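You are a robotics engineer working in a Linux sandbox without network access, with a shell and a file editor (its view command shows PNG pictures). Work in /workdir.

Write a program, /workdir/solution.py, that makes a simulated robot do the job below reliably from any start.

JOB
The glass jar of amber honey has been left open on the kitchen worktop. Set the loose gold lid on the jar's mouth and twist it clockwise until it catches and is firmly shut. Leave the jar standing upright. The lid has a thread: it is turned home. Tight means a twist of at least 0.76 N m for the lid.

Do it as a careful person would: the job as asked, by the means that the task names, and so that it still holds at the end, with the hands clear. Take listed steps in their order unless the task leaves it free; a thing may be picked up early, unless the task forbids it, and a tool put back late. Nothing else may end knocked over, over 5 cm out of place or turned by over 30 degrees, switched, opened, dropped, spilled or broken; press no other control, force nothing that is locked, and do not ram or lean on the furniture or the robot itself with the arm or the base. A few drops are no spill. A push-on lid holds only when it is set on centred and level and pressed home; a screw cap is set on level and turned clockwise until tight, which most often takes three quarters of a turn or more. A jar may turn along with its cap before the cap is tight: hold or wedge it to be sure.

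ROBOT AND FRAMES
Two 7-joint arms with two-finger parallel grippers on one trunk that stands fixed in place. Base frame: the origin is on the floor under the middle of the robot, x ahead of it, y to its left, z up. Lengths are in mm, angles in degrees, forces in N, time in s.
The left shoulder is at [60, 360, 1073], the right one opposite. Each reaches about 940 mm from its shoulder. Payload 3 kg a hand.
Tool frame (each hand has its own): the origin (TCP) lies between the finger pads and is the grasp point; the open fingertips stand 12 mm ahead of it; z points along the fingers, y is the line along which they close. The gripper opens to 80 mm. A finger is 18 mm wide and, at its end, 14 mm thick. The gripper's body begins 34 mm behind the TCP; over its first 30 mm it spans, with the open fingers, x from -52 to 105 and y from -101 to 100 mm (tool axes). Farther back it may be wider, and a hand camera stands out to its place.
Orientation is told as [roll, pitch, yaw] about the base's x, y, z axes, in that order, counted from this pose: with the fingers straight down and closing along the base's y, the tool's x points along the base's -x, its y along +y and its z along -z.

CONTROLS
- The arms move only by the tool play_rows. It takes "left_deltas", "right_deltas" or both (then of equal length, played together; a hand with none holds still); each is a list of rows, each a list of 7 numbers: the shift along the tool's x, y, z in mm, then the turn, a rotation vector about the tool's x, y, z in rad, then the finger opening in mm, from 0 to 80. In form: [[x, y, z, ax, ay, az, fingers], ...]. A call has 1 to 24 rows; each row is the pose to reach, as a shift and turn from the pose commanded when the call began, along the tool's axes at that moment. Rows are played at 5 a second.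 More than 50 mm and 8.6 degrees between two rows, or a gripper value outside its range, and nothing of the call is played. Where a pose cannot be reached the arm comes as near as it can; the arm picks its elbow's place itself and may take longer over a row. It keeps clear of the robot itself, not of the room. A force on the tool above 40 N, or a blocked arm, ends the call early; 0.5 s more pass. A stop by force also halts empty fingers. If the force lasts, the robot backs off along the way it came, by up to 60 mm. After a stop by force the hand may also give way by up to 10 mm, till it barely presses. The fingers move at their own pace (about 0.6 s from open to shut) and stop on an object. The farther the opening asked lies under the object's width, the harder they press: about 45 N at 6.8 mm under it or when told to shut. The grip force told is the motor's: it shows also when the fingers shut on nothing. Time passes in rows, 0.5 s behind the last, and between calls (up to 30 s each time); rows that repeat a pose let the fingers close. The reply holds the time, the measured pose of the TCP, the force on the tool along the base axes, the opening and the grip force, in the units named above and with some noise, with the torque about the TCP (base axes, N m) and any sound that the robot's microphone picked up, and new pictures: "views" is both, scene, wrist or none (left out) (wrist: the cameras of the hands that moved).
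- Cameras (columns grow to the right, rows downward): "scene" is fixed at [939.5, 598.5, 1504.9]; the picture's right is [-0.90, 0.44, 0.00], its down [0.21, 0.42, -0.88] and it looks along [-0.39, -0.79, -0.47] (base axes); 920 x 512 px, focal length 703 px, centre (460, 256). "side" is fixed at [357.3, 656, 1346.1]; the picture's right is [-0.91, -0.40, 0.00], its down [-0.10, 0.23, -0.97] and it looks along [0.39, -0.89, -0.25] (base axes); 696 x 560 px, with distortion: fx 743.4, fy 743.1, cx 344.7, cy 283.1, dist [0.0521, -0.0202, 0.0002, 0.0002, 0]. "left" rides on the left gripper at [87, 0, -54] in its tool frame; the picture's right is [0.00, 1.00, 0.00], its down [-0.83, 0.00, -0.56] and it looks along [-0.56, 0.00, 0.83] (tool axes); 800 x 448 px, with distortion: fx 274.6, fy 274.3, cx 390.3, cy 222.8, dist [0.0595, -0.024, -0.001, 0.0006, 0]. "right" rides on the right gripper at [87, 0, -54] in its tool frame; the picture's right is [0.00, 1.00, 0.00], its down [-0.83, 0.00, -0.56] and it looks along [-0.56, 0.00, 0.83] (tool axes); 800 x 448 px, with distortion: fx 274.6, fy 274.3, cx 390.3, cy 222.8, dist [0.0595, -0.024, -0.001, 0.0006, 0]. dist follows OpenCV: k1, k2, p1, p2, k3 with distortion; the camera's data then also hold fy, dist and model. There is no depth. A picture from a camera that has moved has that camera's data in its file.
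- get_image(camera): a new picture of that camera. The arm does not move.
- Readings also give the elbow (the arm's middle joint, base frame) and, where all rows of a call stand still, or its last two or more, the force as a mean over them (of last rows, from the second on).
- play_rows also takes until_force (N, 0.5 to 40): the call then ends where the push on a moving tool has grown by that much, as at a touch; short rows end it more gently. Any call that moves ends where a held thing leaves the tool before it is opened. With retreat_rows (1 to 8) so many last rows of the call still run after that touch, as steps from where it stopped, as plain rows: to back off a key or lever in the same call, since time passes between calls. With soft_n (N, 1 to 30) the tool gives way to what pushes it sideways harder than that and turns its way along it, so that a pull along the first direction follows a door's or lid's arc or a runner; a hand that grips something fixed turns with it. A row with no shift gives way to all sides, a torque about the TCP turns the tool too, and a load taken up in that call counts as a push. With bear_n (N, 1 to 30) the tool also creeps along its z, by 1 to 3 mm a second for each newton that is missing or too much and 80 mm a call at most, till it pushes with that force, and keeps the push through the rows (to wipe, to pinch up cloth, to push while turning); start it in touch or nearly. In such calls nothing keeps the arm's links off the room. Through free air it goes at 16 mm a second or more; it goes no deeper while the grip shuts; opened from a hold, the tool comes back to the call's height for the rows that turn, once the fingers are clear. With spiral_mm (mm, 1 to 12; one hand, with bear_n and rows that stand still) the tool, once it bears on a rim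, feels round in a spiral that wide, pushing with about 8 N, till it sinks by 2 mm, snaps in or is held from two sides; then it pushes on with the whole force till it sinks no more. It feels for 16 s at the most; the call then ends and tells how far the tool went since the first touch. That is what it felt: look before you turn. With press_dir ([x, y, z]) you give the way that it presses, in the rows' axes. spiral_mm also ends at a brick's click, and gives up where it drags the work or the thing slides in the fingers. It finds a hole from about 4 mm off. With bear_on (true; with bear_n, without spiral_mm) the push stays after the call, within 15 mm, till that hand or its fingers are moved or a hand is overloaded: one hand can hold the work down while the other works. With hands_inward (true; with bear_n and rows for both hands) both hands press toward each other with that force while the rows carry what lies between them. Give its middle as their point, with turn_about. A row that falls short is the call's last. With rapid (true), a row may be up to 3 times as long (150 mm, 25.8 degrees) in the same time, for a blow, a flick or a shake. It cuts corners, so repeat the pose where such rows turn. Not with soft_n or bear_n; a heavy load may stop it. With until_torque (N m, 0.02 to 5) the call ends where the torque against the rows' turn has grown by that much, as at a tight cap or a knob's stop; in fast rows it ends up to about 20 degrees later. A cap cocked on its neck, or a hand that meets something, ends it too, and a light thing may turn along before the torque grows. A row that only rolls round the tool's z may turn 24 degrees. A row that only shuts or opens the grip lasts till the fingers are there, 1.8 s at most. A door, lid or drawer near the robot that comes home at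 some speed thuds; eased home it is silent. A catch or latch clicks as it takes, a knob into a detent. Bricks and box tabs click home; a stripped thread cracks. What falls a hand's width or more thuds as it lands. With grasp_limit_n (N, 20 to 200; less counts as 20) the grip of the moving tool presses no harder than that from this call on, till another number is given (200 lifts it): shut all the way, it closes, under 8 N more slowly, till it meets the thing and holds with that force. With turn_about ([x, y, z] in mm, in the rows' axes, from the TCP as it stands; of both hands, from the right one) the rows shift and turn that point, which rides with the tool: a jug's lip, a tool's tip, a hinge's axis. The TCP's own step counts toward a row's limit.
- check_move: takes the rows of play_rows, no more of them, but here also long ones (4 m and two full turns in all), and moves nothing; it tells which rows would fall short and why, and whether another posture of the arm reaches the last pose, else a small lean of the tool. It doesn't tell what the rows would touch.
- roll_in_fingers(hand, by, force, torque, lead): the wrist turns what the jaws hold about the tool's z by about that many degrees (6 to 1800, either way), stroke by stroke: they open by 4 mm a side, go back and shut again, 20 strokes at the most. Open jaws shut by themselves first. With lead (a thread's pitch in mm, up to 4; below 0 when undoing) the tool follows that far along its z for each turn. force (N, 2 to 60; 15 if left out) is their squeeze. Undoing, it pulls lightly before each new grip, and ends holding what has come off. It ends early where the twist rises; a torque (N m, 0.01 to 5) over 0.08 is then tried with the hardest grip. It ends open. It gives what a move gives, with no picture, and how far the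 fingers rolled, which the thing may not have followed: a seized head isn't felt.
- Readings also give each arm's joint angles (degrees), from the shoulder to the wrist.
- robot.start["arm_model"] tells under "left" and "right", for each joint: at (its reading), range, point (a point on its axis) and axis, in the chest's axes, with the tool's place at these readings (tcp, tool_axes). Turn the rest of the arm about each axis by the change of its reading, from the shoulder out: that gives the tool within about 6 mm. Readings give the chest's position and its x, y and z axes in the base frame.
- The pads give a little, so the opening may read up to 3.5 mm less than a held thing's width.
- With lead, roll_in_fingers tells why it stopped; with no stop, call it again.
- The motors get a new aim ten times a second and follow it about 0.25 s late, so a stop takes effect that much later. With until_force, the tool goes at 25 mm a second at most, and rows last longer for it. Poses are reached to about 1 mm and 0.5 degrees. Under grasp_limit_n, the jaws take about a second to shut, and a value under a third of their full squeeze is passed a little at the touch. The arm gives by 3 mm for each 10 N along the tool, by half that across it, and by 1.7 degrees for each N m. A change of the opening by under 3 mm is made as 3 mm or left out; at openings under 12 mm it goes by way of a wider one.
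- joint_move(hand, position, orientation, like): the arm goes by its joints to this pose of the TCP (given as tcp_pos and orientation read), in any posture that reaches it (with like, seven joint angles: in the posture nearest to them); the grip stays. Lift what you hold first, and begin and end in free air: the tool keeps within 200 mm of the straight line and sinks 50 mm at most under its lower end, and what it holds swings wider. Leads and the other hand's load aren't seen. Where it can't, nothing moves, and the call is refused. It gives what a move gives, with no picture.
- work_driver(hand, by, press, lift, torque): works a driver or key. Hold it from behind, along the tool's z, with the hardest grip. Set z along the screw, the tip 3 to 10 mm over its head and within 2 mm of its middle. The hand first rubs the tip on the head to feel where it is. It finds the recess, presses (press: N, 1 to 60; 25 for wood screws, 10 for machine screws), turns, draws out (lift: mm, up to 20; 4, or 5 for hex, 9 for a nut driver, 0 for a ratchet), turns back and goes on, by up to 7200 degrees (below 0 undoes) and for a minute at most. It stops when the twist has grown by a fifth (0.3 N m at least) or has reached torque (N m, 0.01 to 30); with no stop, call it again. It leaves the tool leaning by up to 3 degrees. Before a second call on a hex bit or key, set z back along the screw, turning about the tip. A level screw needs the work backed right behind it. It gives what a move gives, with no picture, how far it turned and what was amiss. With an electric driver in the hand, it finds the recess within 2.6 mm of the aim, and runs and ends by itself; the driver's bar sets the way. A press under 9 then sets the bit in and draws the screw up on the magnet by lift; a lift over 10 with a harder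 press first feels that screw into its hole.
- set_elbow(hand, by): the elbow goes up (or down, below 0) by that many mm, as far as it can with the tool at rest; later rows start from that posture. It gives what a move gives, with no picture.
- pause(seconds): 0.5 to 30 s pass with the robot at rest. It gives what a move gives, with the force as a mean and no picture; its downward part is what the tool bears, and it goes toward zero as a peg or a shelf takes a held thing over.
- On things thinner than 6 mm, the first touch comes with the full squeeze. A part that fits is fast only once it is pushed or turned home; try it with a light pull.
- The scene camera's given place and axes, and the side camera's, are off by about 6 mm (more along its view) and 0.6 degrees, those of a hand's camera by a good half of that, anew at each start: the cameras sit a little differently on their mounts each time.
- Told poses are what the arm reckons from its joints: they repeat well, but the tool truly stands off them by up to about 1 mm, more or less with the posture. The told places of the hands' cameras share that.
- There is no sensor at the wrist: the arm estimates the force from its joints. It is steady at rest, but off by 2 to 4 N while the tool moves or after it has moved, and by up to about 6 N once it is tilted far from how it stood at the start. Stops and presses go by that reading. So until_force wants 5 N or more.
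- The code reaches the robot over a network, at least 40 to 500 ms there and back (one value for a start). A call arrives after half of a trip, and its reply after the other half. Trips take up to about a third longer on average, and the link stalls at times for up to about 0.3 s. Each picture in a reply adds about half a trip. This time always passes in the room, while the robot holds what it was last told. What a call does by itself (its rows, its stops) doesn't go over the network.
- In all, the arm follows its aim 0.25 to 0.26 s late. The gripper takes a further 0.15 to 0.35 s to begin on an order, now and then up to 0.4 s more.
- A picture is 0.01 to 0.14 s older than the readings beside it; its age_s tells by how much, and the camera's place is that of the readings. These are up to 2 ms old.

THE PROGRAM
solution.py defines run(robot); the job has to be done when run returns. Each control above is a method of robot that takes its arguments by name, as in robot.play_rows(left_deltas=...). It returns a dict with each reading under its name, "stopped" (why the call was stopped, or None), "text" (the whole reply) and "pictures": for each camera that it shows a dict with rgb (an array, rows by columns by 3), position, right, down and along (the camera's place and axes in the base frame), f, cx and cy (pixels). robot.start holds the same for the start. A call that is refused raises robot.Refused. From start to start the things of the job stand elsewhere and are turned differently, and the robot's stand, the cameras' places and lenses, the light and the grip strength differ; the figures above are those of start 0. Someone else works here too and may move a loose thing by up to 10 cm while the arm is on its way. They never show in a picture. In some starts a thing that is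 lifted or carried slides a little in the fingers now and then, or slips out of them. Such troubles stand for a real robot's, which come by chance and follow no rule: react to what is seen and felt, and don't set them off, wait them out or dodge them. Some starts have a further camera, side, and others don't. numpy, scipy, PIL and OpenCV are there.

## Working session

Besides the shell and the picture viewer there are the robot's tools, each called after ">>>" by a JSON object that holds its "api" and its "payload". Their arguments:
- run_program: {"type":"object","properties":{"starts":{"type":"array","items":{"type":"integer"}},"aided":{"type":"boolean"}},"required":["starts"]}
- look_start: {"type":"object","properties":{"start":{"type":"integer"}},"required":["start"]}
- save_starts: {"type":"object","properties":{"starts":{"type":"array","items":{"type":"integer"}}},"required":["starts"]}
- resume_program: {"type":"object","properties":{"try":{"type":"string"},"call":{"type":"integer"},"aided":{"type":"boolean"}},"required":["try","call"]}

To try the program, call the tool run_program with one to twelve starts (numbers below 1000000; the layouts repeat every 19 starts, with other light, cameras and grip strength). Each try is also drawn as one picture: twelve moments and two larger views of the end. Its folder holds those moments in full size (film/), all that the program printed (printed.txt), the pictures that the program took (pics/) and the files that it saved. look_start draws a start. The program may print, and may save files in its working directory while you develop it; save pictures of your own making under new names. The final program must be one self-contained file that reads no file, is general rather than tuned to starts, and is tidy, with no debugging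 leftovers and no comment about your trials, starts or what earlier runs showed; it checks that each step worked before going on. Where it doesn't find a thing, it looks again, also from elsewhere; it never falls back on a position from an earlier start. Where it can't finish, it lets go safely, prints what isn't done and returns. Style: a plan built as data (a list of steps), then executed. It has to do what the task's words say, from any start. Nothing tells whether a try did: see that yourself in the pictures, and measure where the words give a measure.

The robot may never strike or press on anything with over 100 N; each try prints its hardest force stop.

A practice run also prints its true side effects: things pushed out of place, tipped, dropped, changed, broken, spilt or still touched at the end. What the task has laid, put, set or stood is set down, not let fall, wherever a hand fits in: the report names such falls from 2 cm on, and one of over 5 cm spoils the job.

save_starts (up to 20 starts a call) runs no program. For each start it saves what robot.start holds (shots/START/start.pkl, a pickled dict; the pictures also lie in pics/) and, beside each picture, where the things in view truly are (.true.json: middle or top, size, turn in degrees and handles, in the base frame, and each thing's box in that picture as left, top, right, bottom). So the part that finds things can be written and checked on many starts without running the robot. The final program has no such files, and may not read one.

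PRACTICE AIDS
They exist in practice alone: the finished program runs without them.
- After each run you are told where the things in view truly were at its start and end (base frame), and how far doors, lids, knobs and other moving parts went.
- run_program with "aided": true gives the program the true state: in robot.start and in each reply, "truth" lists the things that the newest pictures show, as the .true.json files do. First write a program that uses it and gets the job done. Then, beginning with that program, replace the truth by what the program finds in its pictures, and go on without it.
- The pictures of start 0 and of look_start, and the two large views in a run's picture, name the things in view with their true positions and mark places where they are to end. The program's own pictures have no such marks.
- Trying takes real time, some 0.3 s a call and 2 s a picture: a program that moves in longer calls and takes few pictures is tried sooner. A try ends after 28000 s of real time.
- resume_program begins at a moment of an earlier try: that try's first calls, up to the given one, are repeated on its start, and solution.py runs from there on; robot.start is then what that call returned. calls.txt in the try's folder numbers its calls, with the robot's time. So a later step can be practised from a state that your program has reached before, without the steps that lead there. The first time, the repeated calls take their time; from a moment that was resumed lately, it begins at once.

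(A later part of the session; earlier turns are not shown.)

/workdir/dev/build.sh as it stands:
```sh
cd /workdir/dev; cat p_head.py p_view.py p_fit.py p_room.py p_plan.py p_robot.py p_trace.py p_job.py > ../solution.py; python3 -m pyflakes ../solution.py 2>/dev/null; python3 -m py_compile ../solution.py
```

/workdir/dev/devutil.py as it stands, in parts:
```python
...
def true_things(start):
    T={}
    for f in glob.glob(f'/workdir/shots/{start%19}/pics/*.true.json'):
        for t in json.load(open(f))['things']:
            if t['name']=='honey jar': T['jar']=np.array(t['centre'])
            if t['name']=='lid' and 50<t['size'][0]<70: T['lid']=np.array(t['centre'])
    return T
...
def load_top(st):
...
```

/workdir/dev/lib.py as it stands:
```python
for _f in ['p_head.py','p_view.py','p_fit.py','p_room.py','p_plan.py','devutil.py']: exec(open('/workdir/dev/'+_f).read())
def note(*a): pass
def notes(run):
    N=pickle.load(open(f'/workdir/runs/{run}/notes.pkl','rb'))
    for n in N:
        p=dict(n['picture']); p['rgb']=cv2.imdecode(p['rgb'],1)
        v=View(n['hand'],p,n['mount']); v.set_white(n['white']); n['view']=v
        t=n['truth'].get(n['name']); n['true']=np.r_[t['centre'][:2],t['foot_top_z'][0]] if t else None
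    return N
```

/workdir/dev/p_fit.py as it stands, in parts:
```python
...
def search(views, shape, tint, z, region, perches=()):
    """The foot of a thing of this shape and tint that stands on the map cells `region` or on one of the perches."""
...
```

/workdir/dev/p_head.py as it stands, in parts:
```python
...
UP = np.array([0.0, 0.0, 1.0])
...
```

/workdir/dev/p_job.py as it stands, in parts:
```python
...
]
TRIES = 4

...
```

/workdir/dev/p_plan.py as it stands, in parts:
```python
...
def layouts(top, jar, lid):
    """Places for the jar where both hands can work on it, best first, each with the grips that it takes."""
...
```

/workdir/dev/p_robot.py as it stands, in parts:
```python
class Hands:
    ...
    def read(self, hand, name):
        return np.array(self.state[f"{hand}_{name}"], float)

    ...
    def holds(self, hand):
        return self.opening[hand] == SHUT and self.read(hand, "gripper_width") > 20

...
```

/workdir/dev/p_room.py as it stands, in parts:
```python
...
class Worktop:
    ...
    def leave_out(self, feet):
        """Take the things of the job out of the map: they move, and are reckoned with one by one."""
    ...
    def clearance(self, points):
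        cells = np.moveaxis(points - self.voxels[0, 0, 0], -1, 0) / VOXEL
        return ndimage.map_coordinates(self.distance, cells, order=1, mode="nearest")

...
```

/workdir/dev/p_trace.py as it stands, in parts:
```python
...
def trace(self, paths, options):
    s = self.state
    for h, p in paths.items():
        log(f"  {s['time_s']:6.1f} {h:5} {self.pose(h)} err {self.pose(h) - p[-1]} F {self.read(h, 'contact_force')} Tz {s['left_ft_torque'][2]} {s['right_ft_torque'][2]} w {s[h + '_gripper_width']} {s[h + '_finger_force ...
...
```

```bash
cd /workdir/runs; for r in 019_start16 019_start17 018_start7 019_start7 019_start15 019_start2; do echo "### $r"; awk '/== bring the jar/{p=1} /== (hold|survey)/{p=0} p' $r/trace.txt | cut -c1-200; done
```

```text
### 019_start16
== bring the jar within reach of both hands
    38.7 right [ 811.4 -101.5 1076.4    0.1   30. ] err [-0.5  0.9 -0.3  0.1  0. ] F [-0.1 -1.8  1.2] Tz -0.21 0.09 w 80.1 0.1 
  SEE see jar [ 853.7 -102.1  909.5] sure 0.45 err [ 2.7  0.9 -0.5] tilt 0 yaw 119.0 axis [0. 0.] rel [1.8 0.3 0. ]
    44.8 right [ 853.4 -102.6 1007.1    0.1   30. ] err [-0.3 -0.5 -0.3  0.1  0. ] F [ 0.2 -1.3  0.8] Tz -0.2 -0.03 w 80.1 0.1 
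    46.6 right [ 853.4 -102.7 1007.3    0.1   30. ] err [ 0.  -0.1  0.2  0.   0. ] F [ 0.2 -1.5  0.9] Tz -0.21 -0.03 w 53.2 41.7 
    49.6 right [ 754.4  -81.3 1025.3    0.    30. ] err [ 49.4 -11.3  -0.1   0.    0. ] F [-0.6 -1.5  1.3] Tz -0.21 -0.04 w 0.0 4.8 stopped in row 12 (right hand): the held thing left the tool; the co
Could not bring the jar within reach of both hands: the move was stopped: stopped in row 12 (right hand): the held thing left the tool; the commanded pose is now the measured one
== take the hands clear
    51.1 right [ 754.4  -81.2 1025.4    0.1   29.9] err [ 0.   0.1  0.1  0.1 -0.1] F [-0.4 -1.8  1.1] Tz -0.2 0.0 w 79.6 0.1 
    54.2 right [ 574.2 -249.7 1179.2   24.9   20. ] err [-0.8  0.3 -0.3 -0.1  0. ] F [-0.6 -0.3  1.4] Tz -0.16 -0.06 w 79.6 0.1 
== bring the jar within reach of both hands
    91.6 right [ 769.6  -91.4 1084.2   14.9    9.9] err [ 0.5 -0.8 -0.5 -0.1 -0.1] F [ 0.  -1.4  0.5] Tz -0.09 0.05 w 79.6 0.0 
  SEE see jar [783.7 -86.3 909.5] sure 0.79 err [ 1.7  0.7 -0.5] tilt 0 yaw 118.0 axis [0. 0.] rel [1.2 0.8 0. ]
    96.9 right [ 784.   -87.  1005.8   14.9   10. ] err [ 0.3 -0.7 -0.1 -0.1  0. ] F [-0.5  0.   1.8] Tz -0.08 -0.05 w 79.6 0.0 
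    98.3 right [ 784.   -86.9 1005.8   14.9   10. ] err [ 0.   0.1  0.   0.  -0. ] F [-0.3 -0.4  1.7] Tz -0.1 -0.06 w 51.9 42.0 
   100.7 right [ 727.3  -74.8 1023.6   14.9   10.2] err [20.3 -4.8 -0.3 -0.1  0.2] F [ 0.6 -0.4  0.2] Tz -0.09 0.0 w 0.0 32.4 stopped in row 8 (right hand): the held thing left the tool; the commanded
Could not bring the jar within reach of both hands: the move was stopped: stopped in row 8 (right hand): the held thing left the tool; the commanded pose is now the measured one
== take the hands clear
   102.1 right [ 727.4  -74.9 1023.7   14.9   10.2] err [ 0.1 -0.1  0.1  0.   0. ] F [ 0.7 -0.3  0.4] Tz -0.13 0.01 w 80.1 0.0 
   105.3 right [ 575.8 -250.1 1179.4   25.2   20.1] err [-1.2 -0.1 -0.1  0.2  0.1] F [-0.7 -1.   1.2] Tz -0.22 -0.14 w 80.1 0.1 
== bring the jar within reach of both hands
   142.0 right [ 738.7  -80.2 1084.     0.2   10. ] err [-0.3  0.7 -0.5  0.2  0. ] F [ 0.4 -1.2  1. ] Tz -0.1 -0.08 w 80.1 0.1 
  SEE see jar [753.8 -81.  909.4] sure 0.77 err [ 1.8 -0.  -0.6] tilt 0 yaw 120.0 axis [0. 0.] rel [ 0.9 -0.1  0. ]
   147.1 right [ 753.3  -81.2 1005.6    0.2   10. ] err [-0.5 -0.2 -0.1  0.2  0. ] F [ 0.8 -0.9  2.1] Tz -0.03 -0.03 w 80.1 0.2 
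   148.7 right [ 753.6  -81.5 1005.8    0.    10. ] err [ 0.3 -0.3  0.2 -0.2  0. ] F [ 0.  -1.4  1.7] Tz -0.04 -0.03 w 53.2 41.7 
   151.3 right [ 704.9  -70.1 1024.2    0.    10. ] err [-0.1 -0.1  0.5  0.   0. ] F [ 0.6 -1.2 -2.8] Tz -0.04 0.04 w 53.2 41.3 
   153.4 right [ 705.4  -69.  1006.2    0.1   10. ] err [ 0.5  1.1 78.8  0.1 -0. ] F [ 0.5 -1.6 -1. ] Tz -0.07 0.02 w 53.2 42.0 stopped in row 7 (right hand): the force on the tool changed by as much 
   154.9 right [ 705.   -69.9 1005.9    0.1   10.1] err [-0.4 -0.9 -0.3  0.   0.1] F [ 0.3 -0.7  0.7] Tz -0.07 0.0 w 80.1 0.0 
   158.0 right [ 575.1 -249.5 1179.8   24.7   19.8] err [ 0.1  0.5  0.4 -0.3 -0.2] F [-0.7 -0.9  0.4] Tz -0.13 0.01 w 80.1 0.2 
### 019_start17
== bring the jar within reach of both hands
    33.7 right [ 787.7 -155.7 1085.1   -0.1   10. ] err [ 0.6 -0.1 -1.1 -0.1 -0. ] F [ 0.4 -0.3  1.5] Tz -0.18 -0.03 w 79.9 0.0 
  SEE see jar [ 802.  -153.8  911. ] sure 0.77 err [1.  1.2 1. ] tilt 0 yaw -11.0 axis [0. 0.] rel [1.  1.8 0. ]
    38.4 right [ 801.4 -153.5 1008.1   -0.1   10. ] err [-0.6  0.3  0.7 -0.1 -0. ] F [ 1.2 -0.3  3.2] Tz -0.17 -0.06 w 79.9 0.1 
    40.1 right [ 801.7 -153.4 1008.3   -0.1    9.9] err [ 0.3  0.1  0.2 -0.  -0.1] F [ 0.4 -2.9  3. ] Tz -0.17 -0.05 w 52.4 43.8 
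    42.5 right [ 744.6 -126.2 1024.5    0.3   10.3] err [ 49.6 -26.2  -0.9   0.3   0.3] F [ 0.5 -1.2  1.2] Tz -0.08 -0.07 w 0.0 33.3 stopped in row 8 (right hand): the held thing left the tool; the co
Could not bring the jar within reach of both hands: the move was stopped: stopped in row 8 (right hand): the held thing left the tool; the commanded pose is now the measured one
== take the hands clear
    43.7 right [ 744.5 -126.1 1024.8    0.3   10.3] err [-0.1  0.1  0.3  0.   0. ] F [ 0.4 -1.3  1.3] Tz -0.09 -0.09 w 79.9 0.1 
    46.7 right [ 624.7 -249.9 1180.8   25.    20.1] err [-0.3  0.1 -0.2  0.   0.1] F [-0.1 -0.3  3.3] Tz -0.05 -0.06 w 79.9 0.0 
== bring the jar within reach of both hands
    79.4 right [ 762.4 -143.5 1084.1   -0.5    9.9] err [ 0.8 -0.9 -1.5 -0.5 -0.1] F [0.4 0.2 2.4] Tz -0.15 -0.05 w 79.9 0.1 
  SEE see jar [ 776.7 -141.2  910.4] sure 0.76 err [1.7 0.8 0.4] tilt 0 yaw -12.0 axis [0. 0.] rel [1.2 1.3 0. ]
    84.2 right [ 776.2 -141.1 1006.8    0.1   10.1] err [-0.5  0.1 -0.   0.1  0.1] F [ 1.2 -0.9  2. ] Tz -0.09 -0.07 w 79.9 0.1 
    85.7 right [ 776.4 -141.1 1007.1    0.1   10.1] err [ 0.2  0.   0.3 -0.  -0. ] F [ 1.6 -0.4  1.9] Tz -0.09 -0.04 w 52.1 44.2 
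    88.4 right [ 694.6  -99.8 1024.9    0.2   10. ] err [-0.4  0.2  0.1  0.2  0. ] F [ 2.5 -0.6 -4.1] Tz -0.03 -0.09 w 52.1 44.2 
    90.4 right [ 695.1 -100.  1007.5    0.1   10. ] err [ 0.5 -0.2 79.1 -0.1 -0. ] F [ 2.6 -0.1 -0.8] Tz -0.03 0.0 w 52.1 43.9 stopped in row 7 (right hand): the force on the tool changed by as much a
    91.7 right [ 695.1  -99.9 1007.6    0.1   10. ] err [0.  0.1 0.1 0.  0. ] F [2.6 0.  2.1] Tz -0.03 0.01 w 79.9 0.1 
    94.6 right [ 624.9 -250.7 1179.3   25.    20.3] err [-0.1 -0.7 -1.1 -0.   0.3] F [2.7 0.4 3.7] Tz -0.14 -0.17 w 79.9 0.0 
### 018_start7
== bring the jar within reach of both hands
    39.6 right [ 704.7 -182.7 1084.4   -0.1    0.3] err [-0.2 -0.3  0.1 -0.1  0.3] F [ 1.3  0.7 -0.6] Tz -0.09 -0.12 w 79.9 0.1 
  SEE see jar [ 705.  -182.2  909.3] sure 0.8 err [-0.  -1.2 -0.7] tilt 0 yaw -12.0 axis [0. 0.] rel [0.1 0.3 0. ]
    45.3 right [ 705.  -182.3 1004.2   -0.1   -0. ] err [ 0.  -0.1 -0.1 -0.1 -0. ] F [ 0.8  0.9 -0.7] Tz -0.09 0.08 w 79.9 0.2 
    47.4 right [ 705.1 -181.8 1004.7    0.     0. ] err [0.1 0.5 0.5 0.1 0. ] F [ 0.1  0.1 -0.3] Tz -0.06 0.01 w 52.2 45.7 
    50.1 right [ 676.4 -104.  1022.2   -0.1    0. ] err [ 1.4 -4.  -0.1 -0.1  0. ] F [ 0.3 -0.1 -0.5] Tz -0.06 0.04 w 32.0 0.0 stopped in row 10 (right hand): the held thing left the tool; the command
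Could not bring the jar within reach of both hands: the move was stopped: stopped in row 10 (right hand): the held thing left the tool; the commanded pose is now the measured one
== take the hands clear
    51.8 right [ 676.7 -104.2 1018.2   -0.2    0. ] err [ 0.3 -0.2 90.9 -0.1  0. ] F [ 1.  -0.3  0.3] Tz -0.05 0.08 w 0.0 35.6 stopped in row 3 (right hand): the force on the tool changed by as much a
    53.5 right [ 676.8 -104.2 1018.2   -0.2    0. ] err [0.1 0.  0.  0.  0. ] F [-0.3  0.2  1.9] Tz -0.04 0.04 w 79.6 0.1 
    56.9 right [ 574.4 -250.2 1178.9   25.1   20.2] err [-0.6 -0.2 -0.4  0.1  0.2] F [ 0.8  0.3 -0.1] Tz -0.03 -0.1 w 79.6 0.0 
== bring the jar within reach of both hands
    95.0 right [ 687.9 -131.2 1083.4   -0.1   -0.3] err [ 0.4 -0.6 -0.7 -0.1 -0.3] F [ 0.1  1.6 -0.5] Tz -0.02 -0.1 w 79.6 0.1 
  SEE see jar [ 687.2 -130.3  909.1] sure 0.82 err [-0.8 -1.3 -0.9] tilt 0 yaw -13.0 axis [0. 0.] rel [-0.3  0.2  0. ]
   100.5 right [ 687.2 -129.8 1004.4   -0.1   -0.2] err [-0.   0.5  0.3 -0.1 -0.2] F [1.3 1.4 0.4] Tz -0.05 -0.02 w 79.6 0.0 
   102.1 right [ 686.9 -129.8 1005.3   -0.    -0.1] err [-0.3  0.   0.9  0.1  0.1] F [-0.3  1.5  2.5] Tz -0.05 -0.05 w 51.5 46.1 
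   104.4 right [ 673.3 -100.2 1021.4   -0.    -0.1] err [ 0.3 -0.2 -0.7 -0.  -0.1] F [-0.5  0.2 -4.2] Tz -0.05 -0.07 w 51.5 46.1 
   106.7 right [ 673.4 -100.1 1005.4    0.     0. ] err [ 0.1  0.1 78.3  0.   0.1] F [-0.3  0.8 -3.3] Tz -0.03 0.07 w 51.5 46.0 stopped in row 7 (right hand): the force on the tool changed by as much 
   108.3 right [ 673.4 -100.2 1005.4    0.     0. ] err [ 0.  -0.1  0.   0.   0. ] F [-0.4  1.1 -0.8] Tz -0.03 0.0 w 79.6 0.0 
   112.2 right [ 572.7 -250.3 1179.2   25.2   20. ] err [-0.3 -0.3  0.1  0.2  0. ] F [1.2 0.9 0.9] Tz -0.01 -0.06 w 79.6 0.0 
### 019_start7
== bring the jar within reach of both hands
    42.1 right [ 705.1 -181.6 1083.8    0.4    0. ] err [ 0.2  0.9 -0.6  0.4  0. ] F [-0.4  1.4 -1.2] Tz -0.02 -0.1 w 79.9 0.1 
  SEE see jar [ 704.9 -182.2  909.4] sure 0.79 err [-0.1 -1.2 -0.6] tilt 0 yaw -12.0 axis [0. 0.] rel [0.  0.3 0. ]
    47.7 right [ 704.8 -182.9 1004.5   -0.1    0. ] err [-0.1 -0.7  0.1 -0.1  0. ] F [0.3 0.3 0. ] Tz 0.01 -0.11 w 79.9 0.2 
    49.3 right [ 704.7 -182.8 1005.4   -0.1    0.1] err [-0.1  0.1  0.9  0.   0.1] F [-0.7 -1.3  2.5] Tz 0.02 -0.17 w 52.2 46.1 
    52.4 right [ 675.3  -99.5 1021.7   -0.1    0.1] err [ 0.3  0.5 -0.7 -0.1  0.1] F [ 1.3  0.4 -5. ] Tz 0.02 -0.04 w 52.2 45.9 
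    54.6 right [ 675.5  -99.9 1005.3   -0.1    0.1] err [ 0.2 -0.4 77.9  0.   0. ] F [-0.8  1.5 -2.4] Tz 0.06 0.09 w 52.2 46.1 stopped in row 7 (right hand): the force on the tool changed by as much a
    55.9 right [ 675.5  -99.9 1005.5   -0.1    0.1] err [0.  0.  0.2 0.  0. ] F [-1.3  1.5  0.1] Tz 0.06 0.08 w 79.9 0.0 
    59.7 right [ 575.  -249.7 1179.8   24.8   19.9] err [ 0.   0.3  0.4 -0.2 -0.1] F [0.8 0.2 0. ] Tz 0.03 -0.07 w 79.9 0.0 
### 019_start15
== bring the jar within reach of both hands
    36.4 right [ 831.7 -119.8 1068.    -0.    39.9] err [-0.1  0.9  0.  -0.  -0.1] F [ 1.5 -0.8 -0.5] Tz 0.09 -0.05 w 79.9 0.2 
  SEE see jar [ 884.1 -121.6  908.7] sure 0.72 err [ 3.1 -2.6 -1.3] tilt 0 yaw -112.0 axis [0. 0.] rel [ 0.9 -0.9  0. ]
    41.5 right [ 883.7 -121.8 1006.1   -0.    39.9] err [-0.4 -0.2 -0.6 -0.  -0.1] F [ 0.1 -1.  -0.5] Tz 0.01 0.07 w 79.9 0.1 
    43.0 right [ 883.6 -122.1 1006.7    0.1   39.9] err [-0.1 -0.3  0.6  0.1 -0. ] F [ 0.5  1.9 -0.7] Tz 0.01 -0.04 w 52.8 35.0 
    47.5 right [ 705.8  -69.6 1023.8    0.1   39.9] err [ 0.8  0.4 -0.9  0.1 -0.1] F [ 1.  -0.1 -6.2] Tz 0.04 -0.12 w 52.8 35.2 
    49.5 right [ 706.   -69.5 1006.6    0.    39.9] err [ 0.2  0.1 79.9 -0.1  0. ] F [ 0.8 -0.5 -3.2] Tz 0.06 0.03 w 52.8 34.5 stopped in row 7 (right hand): the force on the tool changed by as much a
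    50.8 right [ 704.8  -69.3 1006.8   -0.    39.9] err [-1.2  0.2  0.2 -0.   0. ] F [ 1.3 -0.2 -0.5] Tz 0.05 0.05 w 79.9 0.0 
    54.2 right [ 574.6 -250.2 1179.    25.    20.1] err [-0.4 -0.2  0.3 -0.   0.1] F [ 1.2  1.7 -0.1] Tz -0.02 -0.05 w 79.9 0.0 
### 019_start2
== bring the jar within reach of both hands
    38.4 right [ 786.5 -132.7 1084.1   -0.2   10.1] err [ 0.8 -0.5 -0.4 -0.2  0.1] F [-1.5 -0.3 -2.5] Tz 0.04 -0.01 w 80.1 0.0 
  SEE see jar [ 800.5 -131.1  909.3] sure 0.81 err [ 1.5 -0.1 -0.7] tilt 0 yaw -152.0 axis [0. 0.] rel [0.9 1.1 0. ]
    43.5 right [ 800.3 -131.4 1005.8   -0.1   10.1] err [-0.2 -0.3  0.1 -0.1  0.1] F [ 0.   0.4 -2.1] Tz -0.04 -0.02 w 80.1 0.2 
    45.7 right [ 800.3 -131.1 1005.     0.2    9.7] err [ 0.   0.3 -0.8  0.3 -0.4] F [ 0.6  0.6 -2.4] Tz -0.02 0.02 w 53.5 35.5 
    49.4 right [ 676.9  -99.8 1025.    -0.4    9.9] err [-0.1  0.2  1.3 -0.4 -0.1] F [ 0.6 -0.4 -6.8] Tz -0.07 -0.01 w 53.2 36.0 
    51.5 right [ 677.2  -99.5 1006.8   -0.4    9.9] err [ 0.3  0.3 79.5 -0.  -0. ] F [-1.6  0.7 -4.3] Tz -0.14 0.02 w 53.2 35.8 stopped in row 7 (right hand): the force on the tool changed by as much 
    53.6 right [ 677.2  -99.7 1005.8   -0.4    9.9] err [ 0.  -0.2 -1.   0.   0. ] F [-1.9  0.5 -2.1] Tz -0.14 0.0 w 80.1 0.1 
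    56.9 right [ 576.5 -249.2 1179.4   25.2   20.2] err [-0.5  0.8  0.1  0.2  0.2] F [ 1.8  1.1 -2. ] Tz -0.12 -0.14 w 80.1 0.0 
```

```bash
cd /workdir/dev; sed -i 's/"gripper_width") > 20/"gripper_width") > 45/' p_robot.py; sed -i 's/^TRIES = 4/TRIES = 6/' p_job.py; cat > t24.py <<'E'
exec(open('lib.py').read())
from multiprocessing import Pool
np.set_printoptions(precision=0)
def one(st):
    V,W=load_top(st); T=true_things(st); z=W.z; rng=np.random.default_rng(st)
    jar=np.r_[T['jar'][:2],z]; lid=np.r_[T['lid'][:2],z]; W.leave_out([jar,lid]); out=[]
    for what in ('jar','lid'):
        n=0
        for _ in range(200):
            a=rng.uniform(0,6.28); d=rng.uniform(40,100)*np.array([np.cos(a),np.sin(a),0])
            j,l=(jar+d,lid) if what=='jar' else (jar,lid+d); m=j if what=='jar' else l
            if m[0]<W.edge+45 or np.linalg.norm(j-l)<80 or W.clearance((m+10*UP)[None])[0]<35: continue
            t=time.time(); L=next(layouts(W,j,l),None)
            out.append((st,what,L is not None,j[:2]-[W.edge,0],l[:2]-[W.edge,0],W.clearance((m+10*UP)[None])[0].round(),round(time.time()-t,1)))
            n+=1
            if n==5: break
    return out
with Pool(2) as p: R=sum(p.map(one,range(19)),[])
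for what in ('jar','lid'): print(what,np.mean([r[2] for r in R if r[1]==what]).round(3),len([r for r in R if r[1]==what]))
for r in R:
    if not r[2]: print(*r)
print(max(r[-1] for r in R))
E
time python3 t24.py
```

```text
jar 0.958 95
lid 0.842 95
0 lid False [130. -74.] [244. -15.] 105.0 1.5
3 lid False [282. 113.] [180. 215.] 51.0 2.1
4 lid False [231.  76.] [ 86. -53.] 267.0 0.3
4 lid False [231.  76.] [182.  12.] 161.0 1.2
6 jar False [336.  84.] [157.  -2.] 40.0 5.8
6 jar False [300.  71.] [157.  -2.] 67.0 4.8
6 lid False [250.  55.] [124. -36.] 233.0 0.5
6 lid False [250.  55.] [161. -74.] 211.0 1.1
6 lid False [250.  55.] [106. -33.] 246.0 0.3
7 lid False [ 130. -181.] [121. -29.] 231.0 0.4
8 jar False [320. 108.] [45. 40.] 38.0 6.0
9 lid False [173. -79.] [107. -24.] 240.0 0.2
10 lid False [182. -52.] [271. 112.] 50.0 1.8
12 lid False [218. -86.] [306.  -4.] 54.0 1.3
12 lid False [218. -86.] [312.  78.] 54.0 1.3
16 jar False [361. -79.] [155. 143.] 76.0 17.0
17 lid False [ 176. -155.] [322.  90.] 45.0 1.7
17 lid False [ 176. -155.] [257.   3.] 90.0 1.6
17 lid False [ 176. -155.] [287.  42.] 66.0 1.7
17.0
real	2m30.380s
user	4m30.633s
sys	0m1.278s
```

```bash
cd /workdir/dev; sh build.sh
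```

```text
(no output)
```

>>> {"api": "run_program", "payload": {"starts": [100,101,102,103,104,105,106,107,108,109,110,111], "aided": true}}

```text
start 100: the program ran to its end; ended at 151 s after 75 calls; force stops 0; side effects: none; picture: runs/020_start100/film.png
truly, at the start (base frame, mm): honey jar middle [600.0, -65.0, 958.0], turned 179.0 degrees; lid middle [738.0, 230.0, 1111.0], turned -100.0 degrees; tumbler middle [719.0, -330.0, 956.0], turned 90.0 degrees; shelf stable milk carton middle [738.0, 230.0, 1011.0], turned -100.0 degrees; lid middle [847.0, -270.0, 1030.0], turned -80.0 degrees; cocoa tin middle [847.0, -270.0, 973.0], turned -80.0 degrees; lid middle [499.0, 40.0, 917.0], turned 90.0 degrees
truly, at the end (base frame, mm): honey jar middle [602.0, -65.0, 958.0], turned 178.0 degrees; lid middle [738.0, 230.0, 1111.0], turned -100.0 degrees; lid middle [602.0, -65.0, 1003.0], turned -179.0 degrees; shelf stable milk carton middle [738.0, 230.0, 1011.0], turned -100.0 degrees; tumbler middle [719.0, -330.0, 956.0], turned 90.0 degrees; lid middle [847.0, -270.0, 1030.0], turned -80.0 degrees; cocoa tin middle [847.0, -270.0, 973.0], turned -80.0 degrees
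truly, parts that move: kettle lid turns from 0 (shut) to 82 (open) degrees: -0 at the start, -0 to -0 on the way, -0 at the end; kettle switch turns from 0 (shut) to 14 (open) degrees: 0 at the start, 0 to 0 on the way, 0 at the end; kitchen unit cupboard door turns from 0 (shut) to 94 (open) degrees: 0 at the start, 0 to 0 on the way, 0 at the end
The jar stands upright, and its lid is shut with a twist of 1.15 N m.

start 101: the program ran to its end; ended at 165 s after 89 calls; force stops 0; side effects: none; picture: runs/020_start101/film.png
truly, at the start (base frame, mm): honey jar middle [823.0, 55.0, 958.0], turned 103.0 degrees; lid middle [838.0, 230.0, 1111.0], turned -100.0 degrees; shelf stable milk carton middle [838.0, 230.0, 1011.0], turned -100.0 degrees; lid middle [730.0, -2.0, 917.0], turned 90.0 degrees
truly, at the end (base frame, mm): honey jar middle [675.0, -102.0, 958.0], turned 99.0 degrees; lid middle [675.0, -102.0, 1003.0], turned -173.0 degrees; lid middle [838.0, 230.0, 1111.0], turned -100.0 degrees; shelf stable milk carton middle [838.0, 230.0, 1011.0], turned -100.0 degrees
truly, parts that move: kettle lid turns from 0 (shut) to 82 (open) degrees: -0 at the start, -0 to -0 on the way, -0 at the end; kettle switch turns from 0 (shut) to 14 (open) degrees: 0 at the start, 0 to 0 on the way, 0 at the end; kitchen unit cupboard door turns from 0 (shut) to 94 (open) degrees: 0 at the start, 0 to 0 on the way, 0 at the end
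The jar stands upright, and its lid is shut with a twist of 1.27 N m.

start 102: the program ran to its end; ended at 186 s after 94 calls; force stops 0; side effects: none; picture: runs/020_start102/film.png
truly, at the start (base frame, mm): honey jar middle [705.0, -181.0, 958.0], turned -12.0 degrees; lid middle [838.0, 230.0, 1111.0], turned -100.0 degrees; shelf stable milk carton middle [838.0, 230.0, 1011.0], turned -100.0 degrees; lid middle [768.0, 40.0, 917.0], turned 90.0 degrees
truly, at the end (base frame, mm): honey jar middle [674.0, -100.0, 958.0], turned -16.0 degrees; lid middle [674.0, -100.0, 1003.0], turned 144.0 degrees; lid middle [838.0, 230.0, 1111.0], turned -100.0 degrees; shelf stable milk carton middle [838.0, 230.0, 1011.0], turned -100.0 degrees
truly, parts that move: kettle lid turns from 0 (shut) to 82 (open) degrees: -0 at the start, -0 to -0 on the way, -0 at the end; kettle switch turns from 0 (shut) to 14 (open) degrees: 0 at the start, 0 to 0 on the way, 0 at the end
The jar stands upright, and its lid is shut with a twist of 1.28 N m.

start 103: the program ran to its end; ended at 230 s after 116 calls; force stops 0; side effects: none; picture: runs/020_start103/film.png
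truly, at the start (base frame, mm): honey jar middle [791.0, 65.0, 958.0], turned 39.0 degrees; lid middle [788.0, 230.0, 1111.0], turned -100.0 degrees; shelf stable milk carton middle [788.0, 230.0, 1011.0], turned -100.0 degrees; lid middle [570.0, 40.0, 917.0], turned 90.0 degrees; tumbler middle [790.0, -330.0, 956.0], turned 90.0 degrees
truly, at the end (base frame, mm): honey jar middle [648.0, -40.0, 958.0], turned 39.0 degrees; lid middle [788.0, 230.0, 1111.0], turned -100.0 degrees; lid middle [648.0, -40.0, 1003.0], turned -176.0 degrees; shelf stable milk carton middle [788.0, 230.0, 1011.0], turned -100.0 degrees; tumbler middle [790.0, -330.0, 956.0], turned 90.0 degrees; lid middle [918.0, -270.0, 1030.0], turned -80.0 degrees
truly, parts that move: kettle lid turns from 0 (shut) to 82 (open) degrees: -0 at the start, -0 to -0 on the way, -0 at the end; kettle switch turns from 0 (shut) to 14 (open) degrees: 0 at the start, 0 to 0 on the way, 0 at the end; kitchen unit cupboard door turns from 0 (shut) to 94 (open) degrees: 0 at the start, 0 to 0 on the way, 0 at the end
Could not bring the jar within reach of both hands: the move was stopped: stopped in row 10 (right hand): the held thing left the tool; the commanded pose is now the measured one.
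The jar stands upright, and its lid is shut with a twist of 1.28 N m.

start 104: the program ran to its end; ended at 202 s after 101 calls; force stops 0; side effects: none; picture: runs/020_start104/film.png
truly, at the start (base frame, mm): honey jar middle [798.0, -79.0, 958.0], turned 23.0 degrees; lid middle [662.0, 40.0, 917.0], turned 90.0 degrees; lid middle [888.0, 230.0, 1111.0], turned -100.0 degrees; shelf stable milk carton middle [888.0, 230.0, 1011.0], turned -100.0 degrees
truly, at the end (base frame, mm): honey jar middle [694.0, -68.0, 958.0], turned 9.0 degrees; lid middle [694.0, -68.0, 1003.0], turned -180.0 degrees; lid middle [888.0, 230.0, 1111.0], turned -100.0 degrees; shelf stable milk carton middle [888.0, 230.0, 1011.0], turned -100.0 degrees; tumbler middle [882.0, -330.0, 956.0], turned 90.0 degrees; lid middle [1010.0, -270.0, 1030.0], turned -80.0 degrees; cocoa tin middle [1010.0, -270.0, 973.0], turned -80.0 degrees
truly, parts that move: kettle lid turns from 0 (shut) to 82 (open) degrees: -0 at the start, -0 to -0 on the way, -0 at the end; kettle switch turns from 0 (shut) to 14 (open) degrees: 0 at the start, 0 to 0 on the way, 0 at the end; kitchen unit cupboard door turns from 0 (shut) to 94 (open) degrees: 0 at the start, 0 to 0 on the way, 0 at the end
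The jar stands upright, and its lid is shut with a twist of 1.32 N m.

start 105: the program ran to its end; ended at 187 s after 89 calls; force stops 0; side effects: none; picture: runs/020_start105/film.png
truly, at the start (base frame, mm): honey jar middle [757.0, -52.0, 958.0], turned 19.0 degrees; lid middle [838.0, 230.0, 1111.0], turned -100.0 degrees; shelf stable milk carton middle [838.0, 230.0, 1011.0], turned -100.0 degrees; lid middle [786.0, 40.0, 917.0], turned 90.0 degrees
truly, at the end (base frame, mm): honey jar middle [676.0, -95.0, 958.0], turned 10.0 degrees; lid middle [676.0, -95.0, 1003.0], turned 126.0 degrees; lid middle [838.0, 230.0, 1111.0], turned -100.0 degrees; shelf stable milk carton middle [838.0, 230.0, 1011.0], turned -100.0 degrees
truly, parts that move: kettle lid turns from 0 (shut) to 82 (open) degrees: -0 at the start, -0 to -0 on the way, -0 at the end; kettle switch turns from 0 (shut) to 14 (open) degrees: 0 at the start, 0 to 0 on the way, 0 at the end
The jar stands upright, and its lid is shut with a twist of 1.24 N m.

start 106: the program ran to its end; ended at 168 s after 90 calls; force stops 0; side effects: none; picture: runs/020_start106/film.png
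truly, at the start (base frame, mm): honey jar middle [835.0, -115.0, 958.0], turned 16.0 degrees; lid middle [838.0, 180.0, 1111.0], turned -100.0 degrees; shelf stable milk carton middle [838.0, 180.0, 1011.0], turned -100.0 degrees; lid middle [730.0, 125.0, 917.0], turned 90.0 degrees
truly, at the end (base frame, mm): honey jar middle [706.0, -70.0, 958.0], turned 15.0 degrees; lid middle [838.0, 180.0, 1111.0], turned -100.0 degrees; lid middle [706.0, -70.0, 1003.0], turned 143.0 degrees; shelf stable milk carton middle [838.0, 180.0, 1011.0], turned -100.0 degrees; tumbler middle [950.0, -245.0, 956.0], turned 90.0 degrees
truly, parts that move: kettle lid turns from 0 (shut) to 82 (open) degrees: -0 at the start, -0 to -0 on the way, -0 at the end; kettle switch turns from 0 (shut) to 14 (open) degrees: 0 at the start, 0 to 0 on the way, 0 at the end
The jar stands upright, and its lid is shut with a twist of 1.20 N m.

start 107: the program ran to its end; ended at 207 s after 107 calls; force stops 0; side effects: none; picture: runs/020_start107/film.png
truly, at the start (base frame, mm): honey jar middle [843.0, -86.0, 958.0], turned 28.0 degrees; lid middle [888.0, 230.0, 1111.0], turned -100.0 degrees; shelf stable milk carton middle [888.0, 230.0, 1011.0], turned -100.0 degrees; lid middle [849.0, 40.0, 917.0], turned 90.0 degrees
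truly, at the end (base frame, mm): honey jar middle [695.0, -99.0, 958.0], turned 19.0 degrees; lid middle [695.0, -99.0, 1003.0], turned 108.0 degrees; lid middle [888.0, 230.0, 1111.0], turned -100.0 degrees; shelf stable milk carton middle [888.0, 230.0, 1011.0], turned -100.0 degrees
truly, parts that move: kettle lid turns from 0 (shut) to 82 (open) degrees: -0 at the start, -0 to -0 on the way, -0 at the end; kettle switch turns from 0 (shut) to 14 (open) degrees: 0 at the start, 0 to 0 on the way, 0 at the end
Could not let go of the jar: the left hand fell short of its goal.
The jar stands upright, and its lid is shut with a twist of 1.09 N m.

start 108: the program ran to its end; ended at 172 s after 88 calls; force stops 0; side effects: none; picture: runs/020_start108/film.png
truly, at the start (base frame, mm): honey jar middle [748.0, -163.0, 958.0], turned -29.0 degrees; lid middle [788.0, 230.0, 1111.0], turned -100.0 degrees; shelf stable milk carton middle [788.0, 230.0, 1011.0], turned -100.0 degrees; lid middle [680.0, 90.0, 917.0], turned 90.0 degrees; kettle lid middle [979.0, 65.0, 1125.0], turned to -0.0 degrees (shut 0.0, open 82.0); kettle switch middle [881.0, 12.0, 948.0], turned to 0.0 degrees (shut 0.0, open 14.0)
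truly, at the end (base frame, mm): honey jar middle [655.0, -101.0, 958.0], turned -30.0 degrees; lid middle [655.0, -101.0, 1003.0], turned 129.0 degrees; lid middle [788.0, 230.0, 1111.0], turned -100.0 degrees; shelf stable milk carton middle [788.0, 230.0, 1011.0], turned -100.0 degrees; tumbler middle [900.0, -280.0, 956.0], turned 90.0 degrees
truly, parts that move: kettle lid turns from 0 (shut) to 82 (open) degrees: -0 at the start, -0 to -0 on the way, -0 at the end; kettle switch turns from 0 (shut) to 14 (open) degrees: 0 at the start, 0 to 0 on the way, 0 at the end
The jar stands upright, and its lid is shut with a twist of 1.27 N m.

start 109: the program ran to its end; ended at 176 s after 92 calls; force stops 0; side effects: none; picture: runs/020_start109/film.png
truly, at the start (base frame, mm): honey jar middle [755.0, -7.0, 958.0], turned -153.0 degrees; lid middle [738.0, 230.0, 1111.0], turned -100.0 degrees; wall cupboard light button middle [833.0, 400.0, 1406.0], slid to -0.0 (shut 0.0, open 2.0); shelf stable milk carton middle [738.0, 230.0, 1011.0], turned -100.0 degrees; tumbler middle [791.0, -330.0, 956.0], turned 90.0 degrees; lid middle [919.0, -270.0, 1030.0], turned -80.0 degrees; kettle lid middle [928.0, 65.0, 1125.0], turned to -0.0 degrees (shut 0.0, open 82.0); lid middle [571.0, 40.0, 917.0], turned 90.0 degrees; cocoa tin middle [919.0, -270.0, 973.0], turned -80.0 degrees
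truly, at the end (base frame, mm): honey jar middle [604.0, -69.0, 958.0], turned -158.0 degrees; lid middle [738.0, 230.0, 1111.0], turned -100.0 degrees; lid middle [604.0, -69.0, 1003.0], turned -172.0 degrees; shelf stable milk carton middle [738.0, 230.0, 1011.0], turned -100.0 degrees; tumbler middle [791.0, -330.0, 956.0], turned 90.0 degrees; wall cupboard light button middle [833.0, 400.0, 1406.0], slid to -0.0 (shut 0.0, open 2.0)
truly, parts that move: wall cupboard light button slides from 0 (shut) to 2 (open) mm: -0 at the start, -0 to -0 on the way, -0 at the end; kettle lid turns from 0 (shut) to 82 (open) degrees: -0 at the start, -0 to -0 on the way, -0 at the end; kettle switch turns from 0 (shut) to 14 (open) degrees: 0 at the start, 0 to 0 on the way, 0 at the end; kitchen unit cupboard door turns from 0 (shut) to 94 (open) degrees: 0 at the start, 0 to 0 on the way, 0 at the end
The jar stands upright, and its lid is shut with a twist of 1.24 N m.

start 110: the program ran to its end; ended at 164 s after 91 calls; force stops 0; side effects: none; picture: runs/020_start110/film.png
truly, at the start (base frame, mm): honey jar middle [881.0, -119.0, 958.0], turned -112.0 degrees; lid middle [838.0, 230.0, 1111.0], turned -100.0 degrees; shelf stable milk carton middle [838.0, 230.0, 1011.0], turned -100.0 degrees; lid middle [730.0, 86.0, 917.0], turned 90.0 degrees; wall cupboard light button middle [933.0, 400.0, 1406.0], slid to -0.0 (shut 0.0, open 2.0)
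truly, at the end (base frame, mm): honey jar middle [705.0, -71.0, 958.0], turned -110.0 degrees; lid middle [838.0, 230.0, 1111.0], turned -100.0 degrees; lid middle [705.0, -71.0, 1003.0], turned 145.0 degrees; shelf stable milk carton middle [838.0, 230.0, 1011.0], turned -100.0 degrees; tumbler middle [950.0, -284.0, 956.0], turned 90.0 degrees; wall cupboard light button middle [933.0, 400.0, 1406.0], slid to -0.0 (shut 0.0, open 2.0)
truly, parts that move: wall cupboard light button slides from 0 (shut) to 2 (open) mm: -0 at the start, -0 to -0 on the way, -0 at the end; kettle lid turns from 0 (shut) to 82 (open) degrees: -0 at the start, -0 to -0 on the way, -0 at the end; kettle switch turns from 0 (shut) to 14 (open) degrees: 0 at the start, 0 to 0 on the way, 0 at the end
The jar stands upright, and its lid is shut with a twist of 1.18 N m.

start 111: the program ran to its end; ended at 174 s after 87 calls; force stops 0; side effects: none; picture: runs/020_start111/film.png
truly, at the start (base frame, mm): honey jar middle [851.0, -103.0, 958.0], turned 119.0 degrees; lid middle [838.0, 230.0, 1111.0], turned -100.0 degrees; shelf stable milk carton middle [838.0, 230.0, 1011.0], turned -100.0 degrees; lid middle [730.0, 143.0, 917.0], turned 90.0 degrees
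truly, at the end (base frame, mm): honey jar middle [705.0, -69.0, 958.0], turned 115.0 degrees; lid middle [838.0, 230.0, 1111.0], turned -100.0 degrees; lid middle [705.0, -69.0, 1003.0], turned 125.0 degrees; shelf stable milk carton middle [838.0, 230.0, 1011.0], turned -100.0 degrees; tumbler middle [950.0, -227.0, 956.0], turned 90.0 degrees
truly, parts that move: kettle lid turns from 0 (shut) to 82 (open) degrees: -0 at the start, -0 to -0 on the way, -0 at the end; kettle switch turns from 0 (shut) to 14 (open) degrees: 0 at the start, 0 to 0 on the way, 0 at the end
The jar stands upright, and its lid is shut with a twist of 1.15 N m.
```

```bash
cd /workdir/dev; cat > sumry.py <<'E'
import sys,glob,re,os,numpy as np
for d in sorted(glob.glob(f'/workdir/runs/{sys.argv[1]}*')):
    T=open(d+'/trace.txt').read().split('\n'); ly=[];jy=[];sure={}
    for l in T:
        m=re.search(r"SEE (\w+) (\S+) .*sure ([\d.]+) .*yaw (-?[\d.]+|None)",l)
        if m: sure.setdefault(m[1]+m[2],[]).append(float(m[3]))
    tw=' '.join(l.split()[1] if l.startswith('twist') else '|'+l.split()[2]+'|' for l in T if l.startswith(('twist','released')))
    g=[float(m[1]) for l in T for m in [re.search(r'w 5[6-9]\.\d (\d\d\.\d)',l)] if m]
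    F=max([np.linalg.norm([float(x) for x in m[1].split()]) for l in T for m in [re.search(r' F \[([^\]]*)\]',l)] if m])
    print(os.path.basename(d),'grip',round(np.median(g)) if g else None,'Fmax',round(F),{k:min(v) for k,v in sure.items()},'\n     ',tw[-150:])
    for l in T:
        if l.startswith('Could') or ('TEXT' in l): print('      ',l[:200])
E
python3 sumry.py 020_; awk '/== let go/{p=1} p' ../runs/020_start107/trace.txt | cut -c1-260
```

```text
020_start100 grip 44 Fmax 9 {'findjar': 0.72, 'findlid': 0.88, 'seejar': 0.68, "seejar's": 0.9, 'seelid': 0.76, 'donelid': 0.84} 
      0.63 0.63 0.71 0.68 0.78 0.82 1.04 1.18 |1.14|
020_start101 grip 37 Fmax 9 {'findjar': 0.61, 'findlid': 0.91, 'seejar': 0.56, "seejar's": 0.85, 'seelid': 0.86, 'donelid': 0.82} 
      0.43 0.56 0.57 0.59 0.72 0.87 1.03 0.99 1.13 1.24 |1.27|
020_start102 grip 41 Fmax 10 {'findjar': 0.7, 'findlid': 0.94, 'seejar': 0.61, "seejar's": 0.86, 'seelid': 0.85, 'donelid': 0.81} 
      0.27 0.35 0.6 0.68 0.84 0.9 0.81 0.71 0.64 0.67 0.78 0.94 0.94 1.14 1.03 1.27 |1.28|
020_start103 grip 48 Fmax 10 {'findjar': 0.65, 'findlid': 0.9, 'seejar': 0.5, "seejar's": 0.88, 'seelid': 0.85, 'donelid': 0.82} 
      0.49 0.79 0.61 0.5 0.52 0.51 0.73 0.9 1.03 1.13 1.24 |1.28|
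       Could not bring the jar within reach of both hands: the move was stopped: stopped in row 10 (right hand): the held thing left the tool; the commanded pose is now the measured one
020_start104 grip 41 Fmax 11 {'findjar': 0.65, 'findlid': 0.88, 'seejar': 0.58, "seejar's": 0.9, 'seelid': 0.83, 'donelid': 0.85} 
      0.47 0.55 0.69 0.87 0.89 1.01 0.77 |0.94| 0.65 0.62 0.61 0.74 0.78 0.73 0.72 0.69 0.48 0.65 1.02 1.16 1.32 |1.32|
020_start105 grip 43 Fmax 7 {'findjar': 0.63, 'findlid': 0.92, 'seejar': 0.49, "seejar's": 0.95, 'seelid': 0.84, 'donelid': 0.83} 
      0.57 0.84 0.73 0.55 0.38 0.32 0.62 0.91 0.84 0.68 0.84 1.07 1.28 |1.24|
020_start106 grip 36 Fmax 6 {'findjar': 0.64, 'findlid': 0.89, 'seejar': 0.61, "seejar's": 0.82, 'seelid': 0.83, 'donelid': 0.83} 
      0.66 0.76 0.86 0.64 0.42 0.5 0.76 0.9 1.01 1.17 |1.2|
020_start107 grip 38 Fmax 10 {'findjar': 0.58, 'findlid': 0.86, 'seejar': 0.51, "seejar's": 0.7, 'seelid': 0.81, 'donelid': 0.85} 
      0.55 0.61 0.3 0.52 0.8 0.73 0.7 0.78 0.86 0.76 0.68 0.94 0.99 0.97 1.06 1.06 0.86 |1.09|
       Could not let go of the jar: the left hand fell short of its goal
020_start108 grip 35 Fmax 8 {'findjar': 0.65, 'findlid': 0.94, 'seejar': 0.56, "seejar's": 0.77, 'seelid': 0.83, 'donelid': 0.83} 
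      0.4 0.56 0.72 0.7 0.55 0.53 0.34 0.87 0.86 0.98 1.07 1.32 |1.27|
020_start109 grip 38 Fmax 9 {'findjar': 0.64, 'findlid': 0.91, 'seejar': 0.44, "seejar's": 0.81, 'seelid': 0.85, 'donelid': 0.83} 
      0.66 0.68 0.8 0.97 1.0 1.14 1.12 1.07 1.31 |1.24|
020_start110 grip 45 Fmax 6 {'findjar': 0.62, 'findlid': 0.88, 'seejar': 0.55, "seejar's": 0.69, 'seelid': 0.84, 'donelid': 0.83} 
      0.58 0.72 0.77 0.7 0.65 0.68 0.95 1.07 1.22 |1.18|
020_start111 grip 36 Fmax 9 {'findjar': 0.62, 'findlid': 0.93, 'seejar': 0.46, "seejar's": 0.88, 'seelid': 0.83, 'donelid': 0.85} 
      0.68 0.82 0.96 1.04 0.99 0.99 1.2 |1.15|
== let go of the jar
   189.2 left  [ 695.2  -99.6 1007.   -83.    21.6] err [0. 0. 0. 0. 0.] F [-0.4  0.7  1.3] Tz 0.01 -0.12 w 79.9 0.0 
   193.7 left  [ 634.5  251.1 1176.8  -26.8   19.8] err [ 9.5  1.1 -3.  -1.8 -0.2] F [-0.1 -0.4  0.8] Tz 0.13 -0.14 w 79.9 0.1 
Could not let go of the jar: the left hand fell short of its goal
== let go of the jar
   194.7 left  [ 634.5  250.9 1176.9  -26.8   19.8] err [ 0.  -0.2  0.1  0.   0. ] F [-0.2 -0.4  1. ] Tz 0.12 -0.12 w 79.9 0.1 
   196.1 left  [ 624.9  249.  1180.4  -25.    20.1] err [-0.1 -1.   0.6 -0.   0.1] F [-1.  -0.4  1.5] Tz 0.05 -0.15 w 79.9 0.0 
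   197.6 right [ 694.7 -104.2  959.4  -85.7  -81.9] err [0.  0.  0.  0.1 0.1] F [ 0.4 -0.4 -0.1] Tz 0.06 -0.13 w 79.9 0.1 
   203.3 right [ 624.8 -230.4 1179.1  -10.2  -12.5] err [ -0.2  19.6  -0.7 -35.2 -32.5] F [0.8 1.2 2.1] Tz 0.14 0.0 w 79.9 0.1 
   205.7 right [ 625.1 -250.2 1180.2   25.1   19.9] err [ 0.1 -0.2  0.4  0.1 -0.1] F [-0.3  3.  -0.6] Tz 0.13 -0.22 w 79.9 0.0 
== see that the shut jar stands
  SEE done lid [694.2 -98.8 994.2] sure 0.85 err [-0.8  0.2 -1.8] tilt 0 yaw 108.0 axis [0. 0.] rel [-0.8  1.1 84.6]
```

```bash
cd /workdir/dev; cat > moved.py <<'E'
exec(open('lib.py').read())
import re
for d in sorted(glob.glob(f'/workdir/runs/{sys.argv[1]}*')):
    st=int(d.split('start')[1]); T=true_things(st); out=[]
    for l in open(d+'/trace.txt'):
        m=re.search(r"SEE (find|see) (jar|lid) \[([^\]]*)\]",l)
        if m:
            p=np.array(m[3].split(),float)
            if p[2]<930: out.append(f"{m[1]}{m[2]} {np.linalg.norm((p-T[m[2]])[:2]):.0f}")
    print(os.path.basename(d),*out)
E
python3 moved.py 0[12][890]_; ls ../runs/020_start100; head -30 ../runs/020_start100/calls.txt | cut -c1-200
```

```text
010_start2 findjar 1 findlid 2 findjar 20 findlid 3 findjar 70 findlid 3 findjar 128 findlid 82
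018_start12 findjar 1 findlid 3 seejar 1 seejar 151 seelid 2
018_start13 findjar 1 findlid 2 seejar 2 seejar 112 seelid 1
018_start14 findjar 1 findlid 1 seejar 2 seejar 165 seelid 2
018_start7 findjar 1 findlid 3 seejar 1 findjar 53 findlid 3 seejar 54 seejar 86 seelid 1 findjar 88 findlid 508 findjar 88 findlid 508 findjar 88 findlid 511 findjar 88 findlid 505
019_start15 findjar 3 findlid 2 seejar 4 seejar 186 seelid 1
019_start16 findjar 1 findlid 0 seejar 3 findjar 70 findlid 1 seejar 69 findjar 101 findlid 1 seejar 100 seejar 150 seelid 2
019_start17 findjar 1 findlid 2 seejar 2 findjar 28 findlid 2 seejar 28 seejar 118 seelid 1
019_start18 findjar 0 findlid 1 seejar 1 seejar 49 seelid 2
019_start2 findjar 1 findlid 2 seejar 2 seejar 126 seelid 1
019_start7 findjar 2 findlid 4 seejar 1 seejar 85 seelid 2
020_start100 findjar 1 findlid 0 seejar 1 seelid 0
020_start101 findjar 2 findlid 3 seejar 1 seejar 216 seelid 1
020_start102 findjar 1 findlid 3 seejar 1 seejar 86 seelid 3
020_start103 findjar 0 findlid 2 seejar 1 findjar 53 findlid 2 seejar 52 seejar 179 seelid 2
020_start104 findjar 0 findlid 2 seejar 1 seejar 105 seelid 3
020_start105 findjar 0 findlid 2 seejar 1 seejar 96 seelid 2
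020_start106 findjar 1 findlid 1 seejar 2 seejar 137 seelid 1
020_start107 findjar 1 findlid 3 seejar 1 seejar 149 seelid 1
020_start108 findjar 0 findlid 2 seejar 1 seejar 112 seelid 2
020_start109 findjar 1 findlid 2 seejar 2 seejar 164 seelid 2
020_start110 findjar 1 findlid 3 seejar 1 seejar 183 seelid 1
020_start111 findjar 2 findlid 1 seejar 2 seejar 150 seelid 2
calls.txt
film
film.png
notes.pkl
pics
printed.txt
solution.py
trace.txt
1 0.2 s get_image
2 0.5 s get_image
3 1.9 s play_rows
4 2.1 s get_image
5 2.5 s get_image
6 8.1 s play_rows
7 8.3 s get_image
8 8.6 s get_image
9 13.0 s play_rows
10 13.2 s get_image
11 13.5 s get_image
12 19.2 s play_rows
13 20.7 s play_rows
14 20.9 s get_image
15 21.2 s get_image
16 33.6 s check_move
17 33.8 s check_move
18 39.3 s play_rows
19 41.8 s play_rows
20 42.0 s get_image
21 46.1 s play_rows
22 46.3 s get_image
23 48.0 s play_rows
24 49.5 s play_rows
25 49.7 s get_image
26 53.4 s play_rows
27 53.6 s get_image
28 58.5 s play_rows
29 60.3 s play_rows
30 64.0 s play_rows
```

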